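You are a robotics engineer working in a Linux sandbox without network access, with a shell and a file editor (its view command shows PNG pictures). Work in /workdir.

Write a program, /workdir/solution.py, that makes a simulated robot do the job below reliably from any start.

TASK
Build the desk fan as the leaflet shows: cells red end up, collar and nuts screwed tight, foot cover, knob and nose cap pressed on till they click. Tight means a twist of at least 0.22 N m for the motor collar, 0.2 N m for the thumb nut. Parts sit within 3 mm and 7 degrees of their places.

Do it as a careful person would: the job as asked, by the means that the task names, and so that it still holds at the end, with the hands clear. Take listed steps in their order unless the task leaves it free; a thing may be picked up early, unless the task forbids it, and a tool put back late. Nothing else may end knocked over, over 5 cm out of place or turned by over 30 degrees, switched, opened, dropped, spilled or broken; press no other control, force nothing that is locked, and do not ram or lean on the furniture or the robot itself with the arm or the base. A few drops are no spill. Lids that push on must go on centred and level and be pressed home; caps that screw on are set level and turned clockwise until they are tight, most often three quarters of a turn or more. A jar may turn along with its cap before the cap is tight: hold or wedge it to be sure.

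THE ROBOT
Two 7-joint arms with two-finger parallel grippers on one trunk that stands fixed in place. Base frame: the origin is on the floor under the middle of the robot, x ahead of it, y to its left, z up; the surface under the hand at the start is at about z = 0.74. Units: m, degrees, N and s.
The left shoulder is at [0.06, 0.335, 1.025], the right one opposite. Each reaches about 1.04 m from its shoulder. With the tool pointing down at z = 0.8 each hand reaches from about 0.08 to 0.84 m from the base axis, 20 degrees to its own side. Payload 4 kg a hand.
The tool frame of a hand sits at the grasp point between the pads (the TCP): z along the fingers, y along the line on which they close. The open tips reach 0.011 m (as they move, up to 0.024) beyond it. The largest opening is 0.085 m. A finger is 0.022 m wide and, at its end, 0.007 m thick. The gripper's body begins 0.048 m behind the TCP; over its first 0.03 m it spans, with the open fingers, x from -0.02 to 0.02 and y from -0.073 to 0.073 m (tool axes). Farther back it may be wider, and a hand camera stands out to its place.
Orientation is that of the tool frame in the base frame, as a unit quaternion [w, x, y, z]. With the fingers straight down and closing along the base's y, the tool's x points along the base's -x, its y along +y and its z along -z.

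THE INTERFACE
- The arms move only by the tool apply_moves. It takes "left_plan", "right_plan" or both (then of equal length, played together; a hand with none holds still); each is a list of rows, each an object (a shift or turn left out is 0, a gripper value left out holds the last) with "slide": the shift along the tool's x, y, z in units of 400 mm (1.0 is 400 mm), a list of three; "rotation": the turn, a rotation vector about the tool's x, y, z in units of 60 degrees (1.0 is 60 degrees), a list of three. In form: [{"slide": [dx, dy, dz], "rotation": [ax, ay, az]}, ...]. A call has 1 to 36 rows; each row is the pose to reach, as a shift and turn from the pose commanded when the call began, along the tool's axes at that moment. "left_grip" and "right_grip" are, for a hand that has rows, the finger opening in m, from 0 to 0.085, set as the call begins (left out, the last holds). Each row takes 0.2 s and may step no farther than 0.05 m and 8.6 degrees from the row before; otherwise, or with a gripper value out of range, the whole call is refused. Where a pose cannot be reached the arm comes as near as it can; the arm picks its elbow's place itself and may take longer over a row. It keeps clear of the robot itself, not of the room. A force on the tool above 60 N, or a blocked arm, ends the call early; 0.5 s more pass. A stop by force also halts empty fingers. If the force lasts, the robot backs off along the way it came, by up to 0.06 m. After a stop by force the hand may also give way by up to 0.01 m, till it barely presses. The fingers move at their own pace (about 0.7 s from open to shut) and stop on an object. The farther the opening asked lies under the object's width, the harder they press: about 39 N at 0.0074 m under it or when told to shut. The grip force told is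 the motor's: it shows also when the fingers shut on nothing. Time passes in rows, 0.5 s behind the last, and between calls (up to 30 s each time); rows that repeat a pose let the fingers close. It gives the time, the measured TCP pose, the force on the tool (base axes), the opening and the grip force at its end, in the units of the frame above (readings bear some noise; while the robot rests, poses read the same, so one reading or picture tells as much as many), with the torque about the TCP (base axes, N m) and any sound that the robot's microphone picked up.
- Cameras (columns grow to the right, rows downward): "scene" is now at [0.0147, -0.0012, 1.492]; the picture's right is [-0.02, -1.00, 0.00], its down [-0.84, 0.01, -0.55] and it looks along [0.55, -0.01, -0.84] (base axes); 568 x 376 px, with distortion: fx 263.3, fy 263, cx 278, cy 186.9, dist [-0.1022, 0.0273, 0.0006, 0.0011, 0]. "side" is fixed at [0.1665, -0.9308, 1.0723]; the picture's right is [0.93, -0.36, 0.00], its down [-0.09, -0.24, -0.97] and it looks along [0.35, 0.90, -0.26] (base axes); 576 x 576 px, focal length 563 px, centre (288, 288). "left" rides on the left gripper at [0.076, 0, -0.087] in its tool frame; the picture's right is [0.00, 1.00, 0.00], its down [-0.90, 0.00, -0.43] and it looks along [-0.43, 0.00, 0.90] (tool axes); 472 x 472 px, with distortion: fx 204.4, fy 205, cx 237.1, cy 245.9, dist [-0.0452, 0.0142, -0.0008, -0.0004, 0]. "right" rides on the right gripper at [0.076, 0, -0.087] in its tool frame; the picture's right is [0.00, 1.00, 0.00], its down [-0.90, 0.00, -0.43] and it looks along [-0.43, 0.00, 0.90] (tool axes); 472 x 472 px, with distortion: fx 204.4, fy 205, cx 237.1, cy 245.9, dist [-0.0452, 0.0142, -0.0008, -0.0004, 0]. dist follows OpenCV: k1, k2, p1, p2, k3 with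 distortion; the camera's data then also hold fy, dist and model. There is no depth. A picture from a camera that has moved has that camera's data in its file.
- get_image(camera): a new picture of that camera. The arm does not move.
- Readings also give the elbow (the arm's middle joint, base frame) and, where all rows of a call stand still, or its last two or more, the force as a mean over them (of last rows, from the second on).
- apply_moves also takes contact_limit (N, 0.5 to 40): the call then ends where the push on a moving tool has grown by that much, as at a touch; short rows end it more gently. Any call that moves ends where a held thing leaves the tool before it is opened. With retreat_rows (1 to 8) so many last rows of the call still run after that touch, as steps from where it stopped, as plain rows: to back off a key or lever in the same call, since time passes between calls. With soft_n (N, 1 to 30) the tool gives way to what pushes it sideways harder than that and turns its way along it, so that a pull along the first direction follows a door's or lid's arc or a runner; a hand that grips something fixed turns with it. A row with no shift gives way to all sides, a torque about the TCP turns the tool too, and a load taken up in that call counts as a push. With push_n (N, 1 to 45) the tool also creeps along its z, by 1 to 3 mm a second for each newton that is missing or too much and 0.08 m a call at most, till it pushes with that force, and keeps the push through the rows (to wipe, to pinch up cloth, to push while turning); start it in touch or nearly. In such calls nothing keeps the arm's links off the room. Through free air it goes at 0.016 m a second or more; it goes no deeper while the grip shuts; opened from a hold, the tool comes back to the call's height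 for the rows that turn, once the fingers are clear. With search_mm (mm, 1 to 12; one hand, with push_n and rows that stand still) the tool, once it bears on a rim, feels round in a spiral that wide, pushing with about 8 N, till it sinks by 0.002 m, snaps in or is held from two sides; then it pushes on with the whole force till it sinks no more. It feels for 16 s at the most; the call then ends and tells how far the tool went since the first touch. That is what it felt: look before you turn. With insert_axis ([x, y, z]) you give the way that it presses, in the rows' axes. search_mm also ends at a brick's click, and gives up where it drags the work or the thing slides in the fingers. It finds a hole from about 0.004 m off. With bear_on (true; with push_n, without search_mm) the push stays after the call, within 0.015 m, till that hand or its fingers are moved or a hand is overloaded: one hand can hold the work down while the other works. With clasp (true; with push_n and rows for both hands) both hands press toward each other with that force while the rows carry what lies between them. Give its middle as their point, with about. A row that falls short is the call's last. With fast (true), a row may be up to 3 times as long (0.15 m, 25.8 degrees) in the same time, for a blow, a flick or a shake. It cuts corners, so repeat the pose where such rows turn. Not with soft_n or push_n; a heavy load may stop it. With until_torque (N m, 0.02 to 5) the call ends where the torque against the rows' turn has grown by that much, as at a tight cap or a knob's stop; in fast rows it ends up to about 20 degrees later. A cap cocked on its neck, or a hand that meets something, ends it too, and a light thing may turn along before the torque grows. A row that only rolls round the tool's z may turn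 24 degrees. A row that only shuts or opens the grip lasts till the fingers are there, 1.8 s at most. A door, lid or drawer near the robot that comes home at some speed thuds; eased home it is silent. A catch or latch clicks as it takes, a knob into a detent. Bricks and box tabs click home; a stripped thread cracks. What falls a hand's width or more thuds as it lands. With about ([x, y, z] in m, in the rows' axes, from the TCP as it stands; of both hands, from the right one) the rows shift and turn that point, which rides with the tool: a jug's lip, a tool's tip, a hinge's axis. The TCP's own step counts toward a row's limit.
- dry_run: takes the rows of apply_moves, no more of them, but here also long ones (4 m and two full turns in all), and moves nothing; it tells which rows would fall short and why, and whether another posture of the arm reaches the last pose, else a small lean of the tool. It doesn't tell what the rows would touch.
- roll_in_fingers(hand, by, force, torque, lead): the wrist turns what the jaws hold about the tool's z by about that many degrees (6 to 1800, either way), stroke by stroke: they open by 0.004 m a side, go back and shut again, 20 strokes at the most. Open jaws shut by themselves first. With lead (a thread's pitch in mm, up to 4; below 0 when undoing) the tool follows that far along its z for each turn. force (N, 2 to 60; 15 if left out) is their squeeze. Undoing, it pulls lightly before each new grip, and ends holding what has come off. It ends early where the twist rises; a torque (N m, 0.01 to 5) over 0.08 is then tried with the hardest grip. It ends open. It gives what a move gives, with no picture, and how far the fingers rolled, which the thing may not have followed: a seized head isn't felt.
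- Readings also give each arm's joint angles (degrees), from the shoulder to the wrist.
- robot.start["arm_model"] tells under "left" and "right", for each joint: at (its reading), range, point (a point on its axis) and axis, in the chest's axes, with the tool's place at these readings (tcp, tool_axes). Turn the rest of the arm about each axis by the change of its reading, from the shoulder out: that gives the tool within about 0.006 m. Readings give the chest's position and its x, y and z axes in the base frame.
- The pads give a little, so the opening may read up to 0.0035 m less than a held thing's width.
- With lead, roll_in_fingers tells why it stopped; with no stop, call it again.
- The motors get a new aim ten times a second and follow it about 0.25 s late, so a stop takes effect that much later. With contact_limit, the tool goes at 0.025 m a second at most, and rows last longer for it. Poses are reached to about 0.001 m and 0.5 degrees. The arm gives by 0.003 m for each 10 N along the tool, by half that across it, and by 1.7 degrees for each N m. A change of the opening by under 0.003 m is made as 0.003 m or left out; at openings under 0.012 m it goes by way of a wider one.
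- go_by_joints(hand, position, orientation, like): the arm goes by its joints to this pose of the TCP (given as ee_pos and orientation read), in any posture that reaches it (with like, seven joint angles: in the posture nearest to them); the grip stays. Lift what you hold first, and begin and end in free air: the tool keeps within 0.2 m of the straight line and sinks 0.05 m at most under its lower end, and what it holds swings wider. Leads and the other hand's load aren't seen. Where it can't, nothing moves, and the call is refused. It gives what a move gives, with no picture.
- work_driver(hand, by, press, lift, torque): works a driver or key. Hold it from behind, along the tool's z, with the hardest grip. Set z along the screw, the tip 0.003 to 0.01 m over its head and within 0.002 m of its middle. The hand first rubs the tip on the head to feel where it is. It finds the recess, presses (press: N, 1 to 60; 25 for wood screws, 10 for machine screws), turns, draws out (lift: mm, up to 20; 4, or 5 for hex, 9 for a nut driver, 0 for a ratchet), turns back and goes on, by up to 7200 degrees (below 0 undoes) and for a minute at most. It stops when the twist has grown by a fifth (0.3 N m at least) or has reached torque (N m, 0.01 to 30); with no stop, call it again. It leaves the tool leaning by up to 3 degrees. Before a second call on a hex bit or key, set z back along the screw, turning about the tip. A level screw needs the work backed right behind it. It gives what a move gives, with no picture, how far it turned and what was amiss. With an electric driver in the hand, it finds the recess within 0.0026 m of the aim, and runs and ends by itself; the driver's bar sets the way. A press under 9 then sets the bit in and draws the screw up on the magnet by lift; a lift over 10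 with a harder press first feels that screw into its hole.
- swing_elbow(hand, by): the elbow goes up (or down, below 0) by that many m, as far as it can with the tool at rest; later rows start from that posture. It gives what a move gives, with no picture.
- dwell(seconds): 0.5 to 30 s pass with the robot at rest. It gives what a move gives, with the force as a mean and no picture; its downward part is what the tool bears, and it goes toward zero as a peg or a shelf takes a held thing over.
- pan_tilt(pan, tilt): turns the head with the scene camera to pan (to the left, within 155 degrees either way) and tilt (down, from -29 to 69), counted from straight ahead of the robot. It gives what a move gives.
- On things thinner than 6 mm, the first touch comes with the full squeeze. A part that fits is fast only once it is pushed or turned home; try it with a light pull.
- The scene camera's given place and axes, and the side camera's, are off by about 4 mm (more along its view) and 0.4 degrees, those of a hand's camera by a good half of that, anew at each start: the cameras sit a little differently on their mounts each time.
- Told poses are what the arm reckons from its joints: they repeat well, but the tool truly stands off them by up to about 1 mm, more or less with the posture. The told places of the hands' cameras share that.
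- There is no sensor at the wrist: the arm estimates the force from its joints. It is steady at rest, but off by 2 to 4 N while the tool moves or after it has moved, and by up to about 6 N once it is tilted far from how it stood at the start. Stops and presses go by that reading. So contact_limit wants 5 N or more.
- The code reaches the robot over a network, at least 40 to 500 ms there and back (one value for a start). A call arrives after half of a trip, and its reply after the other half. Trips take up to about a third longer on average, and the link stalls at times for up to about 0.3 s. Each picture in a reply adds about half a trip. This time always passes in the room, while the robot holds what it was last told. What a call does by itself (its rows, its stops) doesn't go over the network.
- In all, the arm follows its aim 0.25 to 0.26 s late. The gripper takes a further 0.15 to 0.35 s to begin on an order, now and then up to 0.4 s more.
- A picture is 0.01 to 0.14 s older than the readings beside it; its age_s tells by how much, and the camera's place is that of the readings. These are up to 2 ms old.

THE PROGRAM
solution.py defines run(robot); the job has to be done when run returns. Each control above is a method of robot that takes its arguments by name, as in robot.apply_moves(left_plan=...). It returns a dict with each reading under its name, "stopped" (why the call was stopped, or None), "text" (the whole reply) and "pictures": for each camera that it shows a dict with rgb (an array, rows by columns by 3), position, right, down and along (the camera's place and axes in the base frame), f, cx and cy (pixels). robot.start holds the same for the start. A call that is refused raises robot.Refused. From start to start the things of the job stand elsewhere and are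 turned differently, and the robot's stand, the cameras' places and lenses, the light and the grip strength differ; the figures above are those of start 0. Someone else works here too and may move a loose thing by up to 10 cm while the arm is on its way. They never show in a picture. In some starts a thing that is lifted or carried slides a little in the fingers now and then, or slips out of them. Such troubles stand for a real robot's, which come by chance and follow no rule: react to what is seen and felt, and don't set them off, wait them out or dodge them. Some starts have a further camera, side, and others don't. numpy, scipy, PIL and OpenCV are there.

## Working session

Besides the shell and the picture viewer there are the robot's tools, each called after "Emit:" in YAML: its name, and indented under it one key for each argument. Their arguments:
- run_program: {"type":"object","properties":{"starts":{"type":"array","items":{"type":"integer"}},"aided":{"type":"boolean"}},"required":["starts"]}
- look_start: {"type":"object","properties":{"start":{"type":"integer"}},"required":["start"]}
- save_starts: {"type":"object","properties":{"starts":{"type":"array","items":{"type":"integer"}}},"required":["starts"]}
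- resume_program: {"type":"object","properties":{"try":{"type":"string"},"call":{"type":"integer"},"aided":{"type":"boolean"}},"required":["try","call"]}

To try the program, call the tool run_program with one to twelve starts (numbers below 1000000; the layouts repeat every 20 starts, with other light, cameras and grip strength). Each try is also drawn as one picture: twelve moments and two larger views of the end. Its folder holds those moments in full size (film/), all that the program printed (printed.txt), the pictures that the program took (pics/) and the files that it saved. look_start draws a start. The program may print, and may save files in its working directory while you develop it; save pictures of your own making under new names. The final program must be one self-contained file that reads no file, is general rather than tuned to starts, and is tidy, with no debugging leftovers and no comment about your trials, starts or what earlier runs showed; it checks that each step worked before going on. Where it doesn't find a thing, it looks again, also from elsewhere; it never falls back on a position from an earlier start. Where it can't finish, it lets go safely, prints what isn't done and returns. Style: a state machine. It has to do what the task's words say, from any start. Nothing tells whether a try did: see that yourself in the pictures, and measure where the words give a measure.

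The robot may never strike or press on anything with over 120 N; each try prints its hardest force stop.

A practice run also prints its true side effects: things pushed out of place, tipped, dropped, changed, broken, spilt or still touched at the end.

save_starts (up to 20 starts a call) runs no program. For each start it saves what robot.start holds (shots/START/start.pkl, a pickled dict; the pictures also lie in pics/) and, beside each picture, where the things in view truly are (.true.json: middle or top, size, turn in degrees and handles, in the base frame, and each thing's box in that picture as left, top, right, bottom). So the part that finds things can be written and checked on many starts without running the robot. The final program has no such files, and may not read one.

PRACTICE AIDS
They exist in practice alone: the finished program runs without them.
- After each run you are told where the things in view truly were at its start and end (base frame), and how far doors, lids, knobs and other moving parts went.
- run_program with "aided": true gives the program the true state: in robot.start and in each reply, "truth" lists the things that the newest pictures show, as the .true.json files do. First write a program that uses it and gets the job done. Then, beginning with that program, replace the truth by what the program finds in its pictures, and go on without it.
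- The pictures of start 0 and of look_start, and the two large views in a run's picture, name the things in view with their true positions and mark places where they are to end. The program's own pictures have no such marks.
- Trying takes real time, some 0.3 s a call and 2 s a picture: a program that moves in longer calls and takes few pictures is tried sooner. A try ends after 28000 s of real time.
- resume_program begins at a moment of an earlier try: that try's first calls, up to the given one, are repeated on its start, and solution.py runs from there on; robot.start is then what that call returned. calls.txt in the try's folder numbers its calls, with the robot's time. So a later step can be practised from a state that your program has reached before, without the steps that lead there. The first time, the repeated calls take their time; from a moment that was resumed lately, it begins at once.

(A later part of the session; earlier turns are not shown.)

```bash
cd /workdir; ls; wc -l src/*.py
```

```text
cs.py
dev.py
e1.py
e2.py
e3.py
e4.py
e5.py
e6.py
e7.py
e8.py
ed.py
g1.py
g2.py
g3.py
g4.py
geo.py
lg.py
lib.py
mk.sh
ov.py
p1.py
p2.py
pics
res.py
runs
shots
show.py
solution.py
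src
src_021
src_023
start0
t1.py
t2.py
t3.py
t4.py
t5.py
t6.py
t7.py
t8.py
t9.py
tw.py
tw2.py
v
xarm.py
xlib.py
   245 src/a_geometry.py
   146 src/b_shapes.py
   323 src/c_vision.py
   339 src/d_bench.py
   249 src/e_arm.py
   134 src/f_plan.py
   451 src/g_machine.py
   103 src/z_dev.py
  1990 total
```

```bash
cd /workdir; cat src/a_geometry.py src/b_shapes.py
```

```text
"""Builds the desk fan of the leaflet with a two-armed robot.

The program keeps a model of the bench made of boxes and tubes, fits it to the hand cameras' pictures,
and takes each part through the states LOOK, PLAN, PICK, CARRY, FIT and CHECK. A part that was moved,
slipped or fell goes to SEARCH, and is set upright by PUT_DOWN if it needs that.
Poses are 4 x 4 matrices in the robot's base frame. Shapes are written in mm, all else is in m and degrees.
"""
import contextlib
import functools
import itertools
from dataclasses import dataclass

import cv2
import numpy as np
from scipy.ndimage import gaussian_filter1d, maximum_filter1d
from scipy.spatial import cKDTree
from scipy.spatial.transform import Rotation

MM = 0.001
X, Y, Z = np.eye(3)


# ---------------------------------------------------------------- poses

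def turn(axis, degrees=1.0):
    return cv2.Rodrigues(np.radians(degrees) * np.asarray(axis, float))[0]


def turn_of(matrix):
    """The rotation vector of a rotation matrix, in degrees."""
    return Rotation.from_matrix(matrix).as_rotvec(degrees=True)


def frame(origin=(0, 0, 0), axes=np.eye(3)):
    pose = np.eye(4)
    pose[:3, :3], pose[:3, 3] = axes, origin
    return pose


def inverse(pose):
    return frame(-pose[:3, :3].T @ pose[:3, 3], pose[:3, :3].T)


def apply(pose, points):
    return np.asarray(points) @ pose[:3, :3].T + pose[:3, 3]


def shifted(pose, shift):
    return frame(pose[:3, 3] + shift, pose[:3, :3])


def turned(pose, rotation, about):
    return frame(about + rotation @ (pose[:3, 3] - about), rotation @ pose[:3, :3])


def norm(vector):
    return np.linalg.norm(vector, axis=-1)


def unit(vector):
    return vector / np.maximum(norm(vector), 1e-12)[..., None]


def angle(a, b):
    return np.degrees(np.arccos(np.clip(np.sum(unit(a) * unit(b), axis=-1), -1, 1)))


def swing(a, b):
    """The shortest rotation that takes direction a to direction b."""
    axis = np.cross(a, b)
    return turn(unit(axis) if norm(axis) > 1e-9 else X, angle(a, b))


def heading(degrees):
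    return turn(Z, degrees)[:, 0]


def bearing(vector):
    return np.degrees(np.arctan2(vector[1], vector[0]))


def wrap(degrees):
    return (degrees + 180) % 360 - 180


def spaced(low, high, gap):
    return np.linspace(low, high, max(2, int(np.ceil((high - low) / gap)) + 1))


# ---------------------------------------------------------------- solids

SKIN = 0.25 * MM    # solids are this much smaller to a ray, so that they do not hide their own edges
CLOUD_GAP = 4 * MM


def segment(a, b):
    """Points along an edge, each followed by the edge's direction."""
    along = spaced(0, 1, min(0.25, 2 * MM / norm(b - a)))[1:-1, None]
    return np.hstack([a + along * (b - a), np.tile(unit(b - a), (len(along), 1))])


class Box:
    """edges names what shows in a picture: t the top, s the sides, b the bottom."""

    def __init__(self, x, y, z, colour=None, edges=''):
        self.low, self.high = np.sort(np.array([x, y, z], float) * MM).T
        self.colour, self.edges = colour, edges
        self.corners = np.array(list(itertools.product(*zip(self.low, self.high))))

    def hit(self, eye, rays):
        a, b = (self.low + SKIN - eye) / rays, (self.high - SKIN - eye) / rays
        near, far = np.minimum(a, b).max(axis=1), np.maximum(a, b).min(axis=1)
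        return np.where((near < far) & (near > 0), near, np.inf)

    def outline(self, eye):
        pairs = {'b': ((0, 2), (2, 6), (6, 4), (4, 0)), 't': ((1, 3), (3, 7), (7, 5), (5, 1)),
                 's': ((0, 1), (2, 3), (4, 5), (6, 7))}
        return [segment(self.corners[i], self.corners[j]) for edge in self.edges for i, j in pairs[edge]]

    def cloud(self):
        grid = np.stack(np.meshgrid(*map(spaced, self.low, self.high, [CLOUD_GAP] * 3)), -1).reshape(-1, 3)
        return grid[(np.isclose(grid, self.low) | np.isclose(grid, self.high)).any(axis=1)]


class Tube:
    """An upright cylinder. edges as for Box, and i the bore's top edge, u its bottom edge."""

    def __init__(self, z, radius, bore=0, colour=None, edges='', at=(0, 0)):
        self.at, self.z = np.array(at) * MM, np.array(z) * MM
        self.radius, self.bore = radius * MM, bore * MM
        self.colour, self.edges = colour, edges
        self.corners = np.vstack([self.circle(self.radius, height, np.inf)[:, :3] for height in self.z])

    def circle(self, radius, height, gap):
        a = np.linspace(0, 2 * np.pi, max(16, int(2 * np.pi * radius / gap)), endpoint=False)
        c, s = np.cos(a), np.sin(a)
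        return np.column_stack([self.at[0] + radius * c, self.at[1] + radius * s, height + 0 * a, -s, c, 0 * a])

    def hit(self, eye, rays):
        offset = eye[:2] - self.at
        a, b = rays[:, 0] ** 2 + rays[:, 1] ** 2, rays[:, :2] @ offset

        def span(radius):
            root = np.sqrt(np.maximum(b * b - a * (offset @ offset - radius ** 2), 0))
            return (-b - root) / a, (-b + root) / a

        low, high = (self.z[0] + SKIN - eye[2]) / rays[:, 2], (self.z[1] - SKIN - eye[2]) / rays[:, 2]
        near, far = span(self.radius - SKIN)
        near, far = np.maximum(near, np.minimum(low, high)), np.minimum(far, np.maximum(low, high))
        if self.bore:
            first, last = span(self.bore + SKIN)
            near = np.where((first <= near) & (near < last), last, near)
        return np.where((near < far) & (near > 0), near, np.inf)

    def outline(self, eye):
        circles = {'t': (self.radius, self.z[1]), 'b': (self.radius, self.z[0]),
                   'i': (self.bore, self.z[1]), 'u': (self.bore, self.z[0])}
        lines = [self.circle(*circles[edge], 2 * MM) for edge in self.edges if edge != 's']
        offset = eye[:2] - self.at
        if 's' in self.edges and norm(offset) > self.radius:
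            half = np.degrees(np.arccos(self.radius / norm(offset)))
            for side in (-half, half):
                point = self.at + self.radius * heading(bearing(offset) + side)[:2]
                lines.append(segment(np.append(point, self.z[0]), np.append(point, self.z[1])))
        return lines

    def cloud(self):
        walls = [(r, z) for z in spaced(*self.z, CLOUD_GAP) for r in {self.radius, self.bore or self.radius}]
        faces = [(r, z) for z in self.z for r in spaced(self.bore, self.radius, CLOUD_GAP)[:-1]]
        return np.vstack([self.circle(r, z, CLOUD_GAP)[:, :3] for r, z in walls + faces])


class Shape:
    """Solids in one frame. The open ones (grids, blades) are in a hand's way but hide nothing.

    The shape is searched for by the colours of its first few solids, its marks.
    """

    def __init__(self, *solids, open_solids=(), marks=1):
        self.solids, self.open_solids, self.marks = solids, open_solids, solids[:marks]
        self.corners = np.vstack([solid.corners for solid in (*solids, *open_solids)])
        self.middle = (self.corners.min(axis=0) + self.corners.max(axis=0)) / 2
        self.radius = norm(self.corners - self.middle).max()
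        self._cloud = None

    @property
    def cloud(self):
        if self._cloud is None:
            self._cloud = np.vstack([solid.cloud() for solid in (*self.solids, *self.open_solids)])
        return self._cloud

    def hits(self, pose, eye, rays, solids=None):
        """For each solid and each ray from the eye, how far away the ray meets it."""
        eye, rays = apply(inverse(pose), eye), rays @ pose[:3, :3] + 1e-12
        return np.array([solid.hit(eye, rays) for solid in solids or self.solids])


@dataclass(eq=False)
class Body:
    shape: Shape
    pose: np.ndarray = None

    @property
    def middle(self):
        return apply(self.pose, self.shape.middle)


def first_hit(bodies, eye, rays):
    """How far each ray goes before it meets one of the bodies."""
    distance = np.full(len(rays), np.inf)
    for body in bodies:
        offset = body.middle - eye
        near = offset @ offset - np.maximum(rays @ offset, 0) ** 2 < body.shape.radius ** 2
        if near.any():
            distance[near] = np.minimum(distance[near], body.shape.hits(body.pose, eye, rays[near]).min(axis=0))
    return distance


class Skyline:
    """The uppermost points of a cloud, and the floor under them."""

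    def __init__(self, cloud, floor=None):
        cloud = cloud[np.argsort(-cloud[:, 2])]
        cells = np.round(cloud[:, :2] / (2.5 * MM)).astype(int) @ (1, 4000)
        self.points, self.floor = cloud[np.unique(cells, return_index=True)[1]], floor
        self.x, self.y = self.points[:, 0].copy(), self.points[:, 1].copy()

    def rise(self, pose, boxes):
        """How far boxes in the pose's frame have to rise to be over it all; below zero if they are."""
        corners = apply(pose, np.where(np.array(list(itertools.product((0, 1), repeat=3)))[:, None], boxes[:, 1], boxes[:, 0]))
        rise = (self.floor(corners) - corners[..., 2]).max() if self.floor else -1.0
        up = pose[2, :3] + 1e-9
        for box, low, high in zip(boxes, corners.min(axis=0), corners.max(axis=0)):
            under = self.points[(self.x > low[0]) & (self.x < high[0]) & (self.y > low[1]) & (self.y < high[1])]
            if len(under) and under[:, 2].max() - low[2] > rise:
                ends = (box[:, None] - (under - pose[:3, 3]) @ pose[:3, :3]) / up
                enter, leave = ends.min(axis=0).max(axis=1), ends.max(axis=0).min(axis=1)
                rise = max(rise, -enter[enter < leave].min(initial=1.0))
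        return rise


def solid_boxes(shape, gap):
    """Boxes round a shape's solids, as low and high corners."""
    return np.array([[solid.corners.min(axis=0) - gap * (1 - Z), solid.corners.max(axis=0) + gap * (1 - Z)]
                     for solid in (*shape.solids, *shape.open_solids)])


# ---------------------------------------------------------------- the things on the bench

CORNERS = [(-59.7, 59.7), (59.7, 59.7), (59.7, -59.7), (-59.7, -59.7)]
FOOT_X = -105

# The base's and the jig's origin is on the table under the fan's axis.
BASE = Shape(
    Tube((5, 17), 75, 71, 'teal', 'ti'), Tube((5, 25), 18.75, 14.5, 'teal', 'ti'), Tube((5, 10), 26, 0, 'teal'),
    Box((-125, -85), (-58, 58), (5, 17), 'teal', 't'), Box((-85, -73), (-25, 25), (5, 17), 'teal'),
    Box((FOOT_X - 13.6, FOOT_X + 13.6), (-15.6, 15.6), (17, 29), 'teal', 't'),
    *[Tube((17, 31), 16, 9.5, 'teal', 't', at=(FOOT_X, y)) for y in (-36, 36)],
    *[Tube((5, 17), 9.5, 0, 'teal', 't', at=at) for at in CORNERS],
    *[Tube((17, 97), 2.5, at=at) for at in CORNERS],
    open_solids=[Tube((8, 10), 71, 26)])
JIG = Shape(
    Box((-140, 92), (-95, 95), (0, 5), 'red', 't'),
    Box((-138, -126), (-45, 45), (5, 16), 'red'), Box((76, 90), (-19, 19), (5, 16), 'red'),
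    *[Box(x, (side * y[0], side * y[1]), (5, 16), 'red')
      for x, y in (((-120, -90), (59, 71)), ((-19, 19), (76, 90))) for side in (-1, 1)])
TRAY_FLOOR = 4 * MM
TRAY_HALF = np.array([149, 145]) * MM
TRAY = Shape(*[Box((side * 146, side * 149), (-145, 145), (0, 10), 'tray') for side in (-1, 1)],
             *[Box((-149, 149), (side * 142, side * 145), (0, 10), 'tray') for side in (-1, 1)])
TRAY_OUTLINE = Shape(Box((-149, 149), (-145, 145), (0, 9), 'tray', 't'))
LEAFLET_WIDTH, LEAFLET_LEAN = 0.42, 25
LEAFLET = Shape(Box((0, 3), (-220, 220), (0, 300), 'white'))
CELL_HOLDER = Shape(Tube((0, 18), 12, 9.5))


@dataclass
class Grip:
    """A way to take a part: the pads close across width at centre and reach depth beyond it, if they can."""
    centre: tuple
    width: float
    depth: tuple            # the least and the best
    across: tuple = None    # the closing direction; any across the part's axis if None
    fits: bool = True       # whether the part may go into its seat in this grip

    def __post_init__(self):
        self.centre, self.width, self.depth = np.array(self.centre) * MM, self.width * MM, np.array(self.depth) * MM


@dataclass(eq=False)
class Kind:
    """A part's origin is the middle of its underside, its z is up when it is in its seat."""
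    name: str
    shape: Shape
    grips: list
    seats: list         # in the base's frame
    entry: float        # this far above the seat the part meets the seat's rim or pin
    joint: str = 'slide'
    symmetry: int = 0   # the part looks alike after a turn of so many degrees; 0 for any turn
    reversible: bool = False
    catch: float = 0    # this far above the seat its thread or its catch begins
    pitch: float = 0
    hole: tuple = None  # the end, 0 or 1, at which alone a hole along its axis shows, and its radius

    def __post_init__(self):
        self.seats = np.array(self.seats) * MM
        self.entry, self.catch, self.pitch = self.entry * MM, self.catch * MM, self.pitch * MM


def lugs(height, colour, edges):
    return [Tube((0, height), 9, 3.15, colour, edges, at=at) for at in CORNERS]


MOTOR = Kind('motor', Shape(Tube((22, 26), 5, 0, 'brass', 'ts'), Tube((0, 22), 14, 0, 'steel', 'tsb'),
                            Tube((26, 56), 2.4, 0, 'steel', 's')),
             [Grip((0, 0, 18), 28, (1, 9))], [(0, 0, 10)], 15)
COLLAR = Kind('motor collar', Shape(Tube((11, 14), 24, 8.6, 'dark', 'tis'), Tube((0, 11), 24, 19.5, 'dark', 'sbu')),
              [Grip((0, 0, 8), 48, (0, 6))], [(0, 0, 20)], 6.5, 'screw', catch=5.5, pitch=1.8)
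SWITCH = Kind('speed switch', Shape(Box((-10, 10), (-12, 12), (0, 56), 'dark', 'tsb'), Tube((56, 80), 2.3, 0, None, 's')),
              [Grip((0, 0, 42), 20, (2, 12), X), Grip((0, 0, 42), 24, (2, 12), Y)], [(FOOT_X, 0, 18)], 11, symmetry=180)
CELL = Kind('cell', Shape(Tube((0, 64), 9, 0, 'blue', 'tsb'), Tube((64, 64.7), 7.5, 4, 'red', 't'),
                          Tube((64, 65), 4), Tube((63.5, 64.3), 9.1, 7.5), marks=2),
            [Grip((0, 0, 48), 18, (2, 12))], [(FOOT_X, 36, 18), (FOOT_X, -36, 18)], 13)
CELL_IN_HOLDER = Shape(*CELL.shape.solids, *CELL_HOLDER.solids, marks=2)
COVER = Kind('foot cover', Shape(Box((-20, 20), (-58, 58), (0, 69), 'white', 'tsb')),
             [Grip((0, 0, 57), 40, (2, 14), X)]
             + [Grip((0, 44, z), 40, (4, 14), X, False) for z in (14, 55)]
             + [Grip((x, 48, 34.5), 69, (4, 12), Z, False) for x in (-10, 10)],
             [(FOOT_X, 0, 18)], 80, 'click', catch=3, symmetry=180, hole=(1, 3.5))
KNOB = Kind('speed knob', Shape(Tube((8, 13), 11, 0, 'teal', 'ts'), Tube((0, 8), 11, 2.6, 'teal', 'sbu')),
            [Grip((0, 0, 7), 22, (1, 5))], [(FOOT_X, 0, 88)], 10, 'click', catch=3, hole=(0, 2.6))
ROTOR = Kind('rotor', Shape(Tube((0, 21), 14, 2.7, 'white', 'ti'), open_solids=[Tube((0, 13), 62, 14, 'white')]),
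             [Grip((0, 0, 18), 28, (0, 4))], [(0, 0, 36.5)], 29.5)
CAP = Kind('nose cap', Shape(Tube((0, 7.5), 12, 2.6, 'dark', 'sbu'), Tube((7.5, 10.5), 10.5, 0, 'dark'),
                             Tube((10.5, 13), 6.5, 0, 'dark')),
           [Grip((0, 0, 5), 24, (0, 4))], [(0, 0, 58)], 8, 'click', catch=2, hole=(0, 2.6))
DRUM = Kind('drum', Shape(Tube((0, 56), 75, 70, 'teal', 'tib'), *lugs(56, 'teal', 'tis')),
            [Grip((*72.5 * heading(a)[:2], 46), 5, (2, 12), heading(a))
             for a in (0, -15, 15)],
            [(0, 0, 17.5)], 79.5, symmetry=90, reversible=True)
GUARD = Kind('front guard', Shape(Tube((3, 14), 18, 0, 'teal', 't'), Tube((0, 3), 75, 70, 'white', 'ti'),
                                  *lugs(3, 'white', 'ti'), open_solids=[Tube((0, 3), 70)]),
             [Grip((0, 0, 9), 36, (0, 5))], [(0, 0, 73.7)], 23.5, symmetry=90)
BUSH = Kind('bush', Shape(Tube((0, 7.2), 8, 2.9, 'orange', 'tsbiu')),
            [Grip((0, 0, 4), 16, (0, 3))], [(*at, 77) for at in CORNERS], 20, reversible=True)
NUT = Kind('thumb nut', Shape(Tube((0, 12), 12.5, 2.8, 'dark', 'tsbiu')),
           [Grip((0, 0, 8), 25, (0, 5))], [(*at, 85) for at in CORNERS], 12, 'screw',
           reversible=True, catch=5.5, pitch=0.8)

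LEAFLET_ORDER = [MOTOR, COLLAR, SWITCH, CELL, COVER, KNOB, ROTOR, CAP, DRUM, GUARD, BUSH, NUT]


# ---------------------------------------------------------------- the hand

PAD_HALF = 11 * MM
CAMERA = np.array([76, 0, -87]) * MM


def fingertip(opening):
    """How far the fingertips reach beyond the TCP: they swing on links as they close."""
    return 0.011 + (np.sqrt(0.0573 ** 2 - (opening / 2 - 0.0046) ** 2) - 0.043) * 0.915


def finger_spans(opening, tip):
    """The x, y and z spans of one finger's pad, back and links, in mm."""
    half, tip = opening / 2 / MM, tip / MM
    return [((-11, 11), (half, half + 7), (tip - 38, tip)),
            ((-11, 11), (half, half + 13.5), (tip - 45, tip - 7)),
            ((-19, 19), (half - 3, half + 34), (tip - 55, tip - 40)),
            ((-19, 19), (half - 8, min(76, half + 47)), (tip - 70, tip - 55))]


PALM = [((-20, 20), (-76, 76), (-100, -55)), ((-20, 20), (-25, 25), (-55, -47))]
WRIST = [((-56, 40), (-40, 40), (-200, -80)), ((40, 99), (-14, 14), (-120, -84)),
         ((33, 82), (-46, 46), (-167, -138)), ((-48, 48), (-48, 48), (-360, -200))]


def hand_shape(opening):
    """What of the hand shows in its camera's pictures."""
    fingers = [Box(x, np.multiply(side, y), z) for x, y, z in finger_spans(opening, fingertip(opening)) for side in (-1, 1)]
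    return Shape(*fingers, *[Box(*spans) for spans in PALM])


@functools.lru_cache(256)
def hand_boxes(width, opening, gap):
    """Boxes, as low and high corners, round the hand while it closes from opening to width."""
    fingers = np.array(finger_spans(opening, fingertip(width or opening))).transpose(0, 2, 1) * MM
    fingers += gap * np.array([Y - X, X + Y])
    fingers[:, 0, 1] -= gap + (opening - width) / 2 - 1.5 * MM * (width > 0)
    rest = np.array(PALM + WRIST).transpose(0, 2, 1) * MM + gap * np.array([-X - Y, X + Y])
    return np.concatenate([fingers, np.sort(fingers * (1, -1, 1), axis=1), rest])
```

```bash
cd /workdir; cat src/c_vision.py
```

```text
# ---------------------------------------------------------------- pictures

# For each colour the mean and the spread of log(red/green), log(blue/green) and log(brightness),
# all counted from the table top's.
COLOURS = {
    'table': [((0, 0, -0.1), (0.028, 0.03, 0.3))],
    'tray': [((0.135, -0.155, 0.15), (0.03, 0.04, 0.4))],
    'dark': [((0.08, 0.01, -0.6), (0.035, 0.055, 0.24)), ((0.08, -0.04, -1.1), (0.07, 0.1, 0.35)),
             ((-0.3, -0.35, -0.65), (0.1, 0.1, 0.35))],
    'grey': [((0.08, 0.03, -0.1), (0.032, 0.04, 0.13))],
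    'white': [((0.06, 0.04, 0.55), (0.04, 0.045, 0.25))],
    'teal': [((-0.32, -0.08, 0), (0.1, 0.05, 0.6))],
    'orange': [((0.68, -0.5, -0.1), (0.16, 0.14, 0.5))],
    'red': [((0.68, 0, -0.2), (0.2, 0.11, 0.45))],
    'blue': [((-0.35, 0.42, -0.5), (0.12, 0.12, 0.45))],
    'brass': [((0.28, -0.68, -0.2), (0.09, 0.2, 0.6))],
}
OTHER_COLOUR = 2.0
HOLE_CONTRAST = 0.08


def tones(rgb):
    smooth = cv2.GaussianBlur(rgb, (0, 0), 0.8) + 4
    red, green, blue = np.log(smooth).transpose(2, 0, 1)
    return np.dstack([red - green, blue - green, np.log(smooth.mean(axis=2))])


def likelihoods(tone):
    return {name: sum(np.exp(-0.5 * np.sum(((tone - np.float32(mean)) / np.float32(spread)) ** 2, axis=-1))
                      / np.float32(np.prod(spread)) for mean, spread in modes)
            for name, modes in COLOURS.items()}


class Camera:
    """One camera's lens, and what is learnt about it: how it really sits and how it shows the table top."""

    def __init__(self, picture):
        self.matrix = np.array([[picture['f'], 0, picture['cx']], [0, picture.get('fy', picture['f']), picture['cy']], [0, 0, 1]])
        self.distortion = np.array(picture.get('dist', np.zeros(5)), float)
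        self.height, self.width = picture['rgb'].shape[:2]
        pixels = np.stack(np.meshgrid(np.arange(self.width), np.arange(self.height)), -1).astype(float)
        flat = cv2.undistortPointsIter(pixels.reshape(-1, 1, 2), self.matrix, self.distortion, None, None, (3, 20, 1e-6))
        self.rays = unit(np.dstack([flat.reshape(pixels.shape), np.ones(pixels.shape[:2])]))
        self.mount_error = np.eye(4)
        self.table_tone = None


class View:
    """A picture. Its methods take and give points in the base frame."""

    def __init__(self, camera, picture, fingers=None):
        self.camera, self.fingers = camera, fingers
        self.rgb = picture['rgb'].astype(np.float32)
        u, _, v = np.linalg.svd(np.array([picture['right'], picture['down'], picture['along']]).T)
        self.told = frame(picture['position'], u @ v)
        self.tones = tones(self.rgb)
        self.shares = None

    @property
    def pose(self):
        return self.told @ self.camera.mount_error

    @property
    def eye(self):
        return self.pose[:3, 3]

    def project(self, points):
        local = apply(inverse(self.pose), np.reshape(points, (-1, 3)))
        x, y = np.clip(local[:, :2] / np.maximum(local[:, 2:], 1e-3), -2, 2).T
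        k1, k2, p1, p2, k3 = self.camera.distortion
        r = x * x + y * y
        scale = 1 + r * (k1 + r * (k2 + r * k3))
        bent = np.column_stack([x * scale + 2 * p1 * x * y + p2 * (r + 2 * x * x),
                                y * scale + 2 * p2 * x * y + p1 * (r + 2 * y * y)])
        return bent * np.diag(self.camera.matrix)[:2] + self.camera.matrix[:2, 2]

    def rays(self, rows, columns):
        return self.camera.rays[rows, columns].reshape(-1, 3) @ self.pose[:3, :3].T

    def shows(self, points, bodies=(), slack=0.5 * MM):
        """Which points lie in the picture with neither the fingers nor one of the bodies before them."""
        pixels, offsets = self.project(points), np.reshape(points, (-1, 3)) - self.eye
        inside = np.all((pixels > 6) & (pixels < [self.camera.width - 6, self.camera.height - 6]), axis=1)
        return inside & (first_hit(self.blockers(bodies), self.eye, unit(offsets)) > norm(offsets) - slack)

    def blockers(self, bodies):
        return [*bodies, self.fingers] if self.fingers else bodies

    def share(self, colour):
        """For each pixel the chance that it shows this colour."""
        if self.shares is None:
            likely = likelihoods(self.tones - self.camera.table_tone)
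            total = sum(likely.values()) + OTHER_COLOUR
            self.shares = {name: value / total for name, value in likely.items()}
            dark, grey, white = (self.shares[name] for name in ('dark', 'grey', 'white'))
            self.shares.update(dark=dark + grey, white=white + grey, steel=dark + grey + white + 0.6 * self.shares['tray'])
        return self.shares[colour]

    def learn_table(self, middle):
        """Takes that tone round this point of the table as the table's which makes most sense of all the others."""
        points = level_grid(middle[:2] - (0.2, 0.35), middle[:2] + (0.15, 0.35), middle[2], 6 * MM)
        seen = self.sample(self.tones, points).reshape(-1, 3)[self.shows(points)]
        tone = max(seen[::len(seen) // 150 + 1],
                   key=lambda tone: np.log(sum(likelihoods(seen - tone).values()) + OTHER_COLOUR).sum())
        for window in ((0.05, 0.05, 0.4), (0.04, 0.04, 0.3)):
            tone = np.median(seen[np.all(abs(seen - tone) < window, axis=1)], axis=0)
        self.camera.table_tone, self.shares = tone, None

    def sample(self, image, points):
        pixels = self.project(points).astype(np.float32).reshape(*np.shape(points)[:2], 2)
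        return cv2.remap(image, pixels[..., 0], pixels[..., 1], cv2.INTER_LINEAR)

    def find_edges(self, pixels, normals, reach):
        """How far along each normal the nearest edge lies, in pixels, and how clear it is."""
        steps = np.arange(-reach - 2, reach + 2.01, 0.5)
        profiles = 0
        for aside in (-1, 0, 1):
            line = (pixels + aside * normals[:, ::-1] * (1, -1))[:, None] + steps[:, None] * normals[:, None]
            line = line.astype(np.float32)
            profiles = profiles + cv2.remap(self.rgb, line[..., 0], line[..., 1], cv2.INTER_CUBIC, None, cv2.BORDER_REPLICATE)
        slope = norm(gaussian_filter1d(profiles / 3, 1.0, axis=1, order=1)) * 2
        peaks = (slope >= np.roll(slope, 1, axis=1)) & (slope > np.roll(slope, -1, axis=1)) & (abs(steps) <= reach)
        merit = peaks * slope * np.exp(-0.5 * (steps / (0.6 * reach)) ** 2)
        best, rows = np.clip(merit.argmax(axis=1), 1, len(steps) - 2), np.arange(len(pixels))
        before, top, after = (slope[rows, best + k] for k in (-1, 0, 1))
        offsets = steps[best] + 0.25 * np.clip((before - after) / np.minimum(before - 2 * top + after, -1e-6), -1, 1)
        return offsets, np.clip((top - 4) / 14, 0, 1) * peaks.any(axis=1)


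# ---------------------------------------------------------------- fitting a shape's edges to pictures

EDGE_NOISE = 0.7    # pixels
EDGE_COUNT = 80     # more edge points of one picture tell no more than so many


def measure_edges(view, bodies, others, reach):
    """For the bodies' edge points that show: the point, the pixels it crosses per m, the offset and its weight."""
    points, tangents = [], []
    for body in bodies:
        eye = apply(inverse(body.pose), view.eye)
        lines = np.vstack([line for solid in body.shape.solids for line in solid.outline(eye)])
        points.append(apply(body.pose, lines[:, :3]))
        tangents.append(lines[:, 3:] @ body.pose[:3, :3].T)
    points, tangents = np.vstack(points), np.vstack(tangents)
    shown = view.shows(points, [*bodies, *others])
    points, tangents = points[shown], tangents[shown]
    if not len(points):
        return points, points, np.zeros(0), np.zeros(0)
    pixels = view.project(points)
    slopes = np.stack([view.project(points + 1e-5 * axis) - pixels for axis in (X, Y, Z)], axis=2) / 1e-5
    normals = unit(np.einsum('nij,nj->ni', slopes, tangents))[:, ::-1] * (1, -1)
    offsets, clearness = view.find_edges(pixels, normals, reach)
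    return points, np.einsum('ni,nij->nj', normals, slopes), offsets, clearness / (1 + (offsets / (0.25 * reach)) ** 2)


def motion_rows(points, gradients, pivot):
    """How the edges' offsets change with a shift (m) and a turn (degrees) along the pivot frame's axes."""
    moments = np.radians(np.cross(points - pivot[:3, 3], gradients))
    return np.hstack([gradients @ pivot[:3, :3], moments @ pivot[:3, :3]])


def motion(step):
    return frame(step[:3], turn(step[3:]))


def fit(bodies, views, others, freedom, reaches=(4, 3, 2, 2, 1.5), axes=np.eye(3), camera=None):
    """The motion that lays the bodies' edges, moved as one, on those in the views.

    freedom says how far they may be off, in mm and degrees along axes. With camera its mount is fitted too.
    """
    pivot = frame(bodies[0].middle, axes)
    spread = np.concatenate([np.multiply(freedom, [MM] * 3 + [1] * 3), [3 * MM] * 3 + [0.3] * 3])
    total, moved = np.zeros(12), np.eye(4)
    for reach in reaches:
        weight, pull = np.diag(spread ** -2), -total / spread ** 2
        for view in views:
            now = [Body(body.shape, moved @ body.pose) for body in bodies]
            points, gradients, offsets, trust = measure_edges(view, now, others, reach)
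            rows = np.hstack([motion_rows(points, gradients, pivot),
                              -motion_rows(points, gradients, view.pose) * (view.camera is camera)])
            trust = trust * EDGE_COUNT / max(EDGE_COUNT, trust.sum()) / EDGE_NOISE ** 2
            weight += rows.T @ (rows * trust[:, None])
            pull += rows.T @ (trust * offsets)
        step = np.linalg.solve(weight, pull)
        total += step
        moved = pivot @ motion(total[:6]) @ inverse(pivot)
        if camera:
            camera.mount_error = camera.mount_error @ motion(step[6:])
    return moved


def edge_support(bodies, views, others, reach=2.5):
    """The share of the bodies' edge points that have an edge under them, and how many points show."""
    trust = np.concatenate([measure_edges(view, bodies, others, reach)[3] for view in views])
    return (trust.mean() if len(trust) else 0.0), len(trust)


def best_fit(guesses, view, freedom, **options):
    """Fits each of the bodies to the view; gives the best edge support, and the body that has it."""
    fitted = [Body(guess.shape, fit([guess], [view], [], freedom, **options) @ guess.pose) for guess in guesses]
    return max(((edge_support([body], [view], [])[0], body) for body in fitted), key=lambda pair: pair[0])


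def fit_swing(body, tool, pinch, view):
    """The best fit of a body that may have slid along the pads and swung about the point that they pinch."""
    lever = norm(apply(body.pose, body.shape.corners) - pinch).max()
    swings = spaced(-45, 45, min(9, np.degrees(3 * MM / lever)))
    guesses = [Body(body.shape, turned(shifted(body.pose, slide * MM * tool[:3, 2]), turn(tool[:3, 1], degrees), pinch))
               for slide in (0, 3, 6, 10, 14, 18) for degrees in swings]
    guesses.sort(key=lambda guess: -edge_support([guess], [view], [], 8)[0])
    return best_fit(guesses[:10], view, (2, 0.5, 3, 0.5, 6, 0.5), reaches=(7, 5, 4, 3, 2, 1.5), axes=tool[:3, :3])


# ---------------------------------------------------------------- matching a shape's colours to pictures

class Patch:
    """The pixels of a view round a point, on which a shape is tried in many poses."""

    def __init__(self, view, shape, point, radius, others):
        distance = norm(point - view.eye)
        corners = view.project(point + radius * np.array(list(itertools.product((-1, 1), repeat=3))))
        low = np.clip(corners.min(axis=0), 4, None).astype(int)
        high = np.clip(corners.max(axis=0), None, [view.camera.width - 4, view.camera.height - 4]).astype(int)
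        high = np.maximum(high, low)
        stride = max(1, int(max(high - low) / 70))
        window = slice(low[1], high[1], stride), slice(low[0], high[0], stride)
        self.eye, self.rays, self.size = view.eye, view.rays(*window), view.rgb[window].shape[:2]
        self.shape, self.solids = shape, (*shape.solids, *shape.open_solids)
        self.shares = np.array([view.share(solid.colour)[window].ravel() if solid.colour else np.full(len(self.rays), np.nan)
                                for solid in self.solids])
        self.blocked = first_hit(view.blockers(others), self.eye, self.rays)
        own = shape.marks[0].colour
        alike = [body for body in others if any(solid.colour == own for solid in body.shape.solids)]
        self.stray = self.shares[0] * (self.blocked > distance) * np.isinf(first_hit(alike, self.eye, self.rays))
        rim = max(1, round(min(0.4 * shape.radius, 0.012) / distance * view.camera.matrix[0, 0] / stride))
        self.rim = cv2.getStructuringElement(cv2.MORPH_ELLIPSE, (2 * rim + 1, 2 * rim + 1))
        self.stride = stride

    def tally(self, pose):
        """The pixels that have the colour which the pose gives them, and those that it covers or should cover."""
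        if not len(self.rays):
            return np.zeros(2)
        hits = self.shape.hits(pose, self.eye, self.rays, self.solids)
        nearest = hits.min(axis=0)
        covered = np.isfinite(nearest)
        shown = np.flatnonzero(nearest < self.blocked)
        shares = self.shares[hits[:, shown].argmin(axis=0), shown]
        around = cv2.dilate(covered.reshape(self.size).astype(np.uint8), self.rim).ravel() > covered
        return np.array([np.nansum(shares), np.isfinite(shares).sum() + self.stray[around].sum()]) * self.stride ** 2


def colour_match(patches, pose):
    right, counted = sum(patch.tally(pose) for patch in patches)
    return right / (counted + 12 * len(patches))


def climb(patches, pose, shape, freedom):
    """The pose nearby that matches the colours best, moved only in the ways that freedom leaves open."""
    best = colour_match(patches, pose)
    sizes = [min(0.3 * shape.radius, 0.008)] * 3 + [min(16, 0.5 / shape.radius)] * 3
    steps = np.diag(sizes)[np.array(freedom) > 1]
    for scale, step, sign in itertools.product((1, 1, 0.5, 0.5, 0.25), steps, (1, -1)):
        for _ in range(4):
            pivot = frame(apply(pose, shape.middle))
            tried = pivot @ motion(sign * scale * step) @ inverse(pivot) @ pose
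            match = colour_match(patches, tried)
            if match < best + 0.002:
                break
            best, pose = match, tried
    return pose


def fit_slide(body, along, view, others):
    """How far the body has slid in that direction; 0 unless the view leaves no doubt."""
    patches = [Patch(view, body.shape, body.middle + 6 * MM * along, 1.3 * body.shape.radius + 0.014, others)]
    slides = np.arange(21) * MM
    guesses = [Body(body.shape, shifted(body.pose, slide * along)) for slide in slides]
    merits = [colour_match(patches, guess.pose) * edge_support([guess], [view], [], 4)[0] for guess in guesses]
    return slides[np.argmax(merits)] * (max(merits) > max(0.12, 1.2 * merits[0], 1.05 * merits[1]))


def hole_shows(views, kind, pose):
    """From 1 if the views show the part's hole at the end where the pose puts it, to -1 if at the other end."""
    ring = np.array([0.4, 2.6])[:, None, None] * kind.hole[1] * MM * np.array([heading(a) for a in range(0, 360, 30)])
    votes = []
    for view, end in itertools.product(views, (0, 1)):
        points = apply(pose, ring + 2 * end * kind.shape.middle)
        if angle(pose[:3, 2] * (2 * end - 1), view.eye - points[0, 0]) < 62 and view.shows(points).all():
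            middle, around = np.median(view.sample(view.tones[..., 2].copy(), points), axis=1)
            votes.append(np.sign(around - middle - HOLE_CONTRAST) * (1 if end == kind.hole[0] else -1))
    return np.mean(votes) if votes else 0


def top_view(views, colour, points, bodies=()):
    """For a grid of points the share of the colour in the views that show them, nan where none does."""
    total, count = np.zeros(points.shape[:2]), np.zeros(points.shape[:2])
    alike = [body for body in bodies if any(solid.colour == colour for solid in body.shape.solids)]
    for view in views:
        shown = view.shows(points, bodies)
        shown &= np.isinf(first_hit(alike, view.eye, unit(points.reshape(-1, 3) - view.eye)))
        shown = shown.reshape(count.shape)
        total += shown * np.sqrt(view.sample(view.share(colour), points))
        count += shown
    return (total / np.where(count, count, np.nan)) ** 2


def blobs(mask, points, least=0.0, bridged=0.0):
    """The rectangles round a mask's blobs, the largest first; gaps are bridged and thin things left out."""
    mask = mask.astype(np.uint8)
    for operation, width in ((cv2.MORPH_CLOSE, bridged), (cv2.MORPH_OPEN, least)):
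        size = round(width / norm(points[0, 1, :2] - points[0, 0, :2])) | 1
        mask = cv2.morphologyEx(mask, operation, cv2.getStructuringElement(cv2.MORPH_ELLIPSE, (size, size)))
    count, labels = cv2.connectedComponents(mask)
    found = [cv2.minAreaRect(points[labels == label][:, :2].astype(np.float32) / MM) for label in range(1, count)]
    found = [(np.array(middle) * MM, np.array(sides) * MM, yaw) for middle, sides, yaw in found]
    return sorted(found, key=lambda blob: -np.prod(blob[1]))


def level_grid(low, high, height, gap):
    x, y = np.meshgrid(np.arange(low[0], high[0], gap), np.arange(low[1], high[1], gap))
    return np.dstack([x, y, np.full(x.shape, height)])
```

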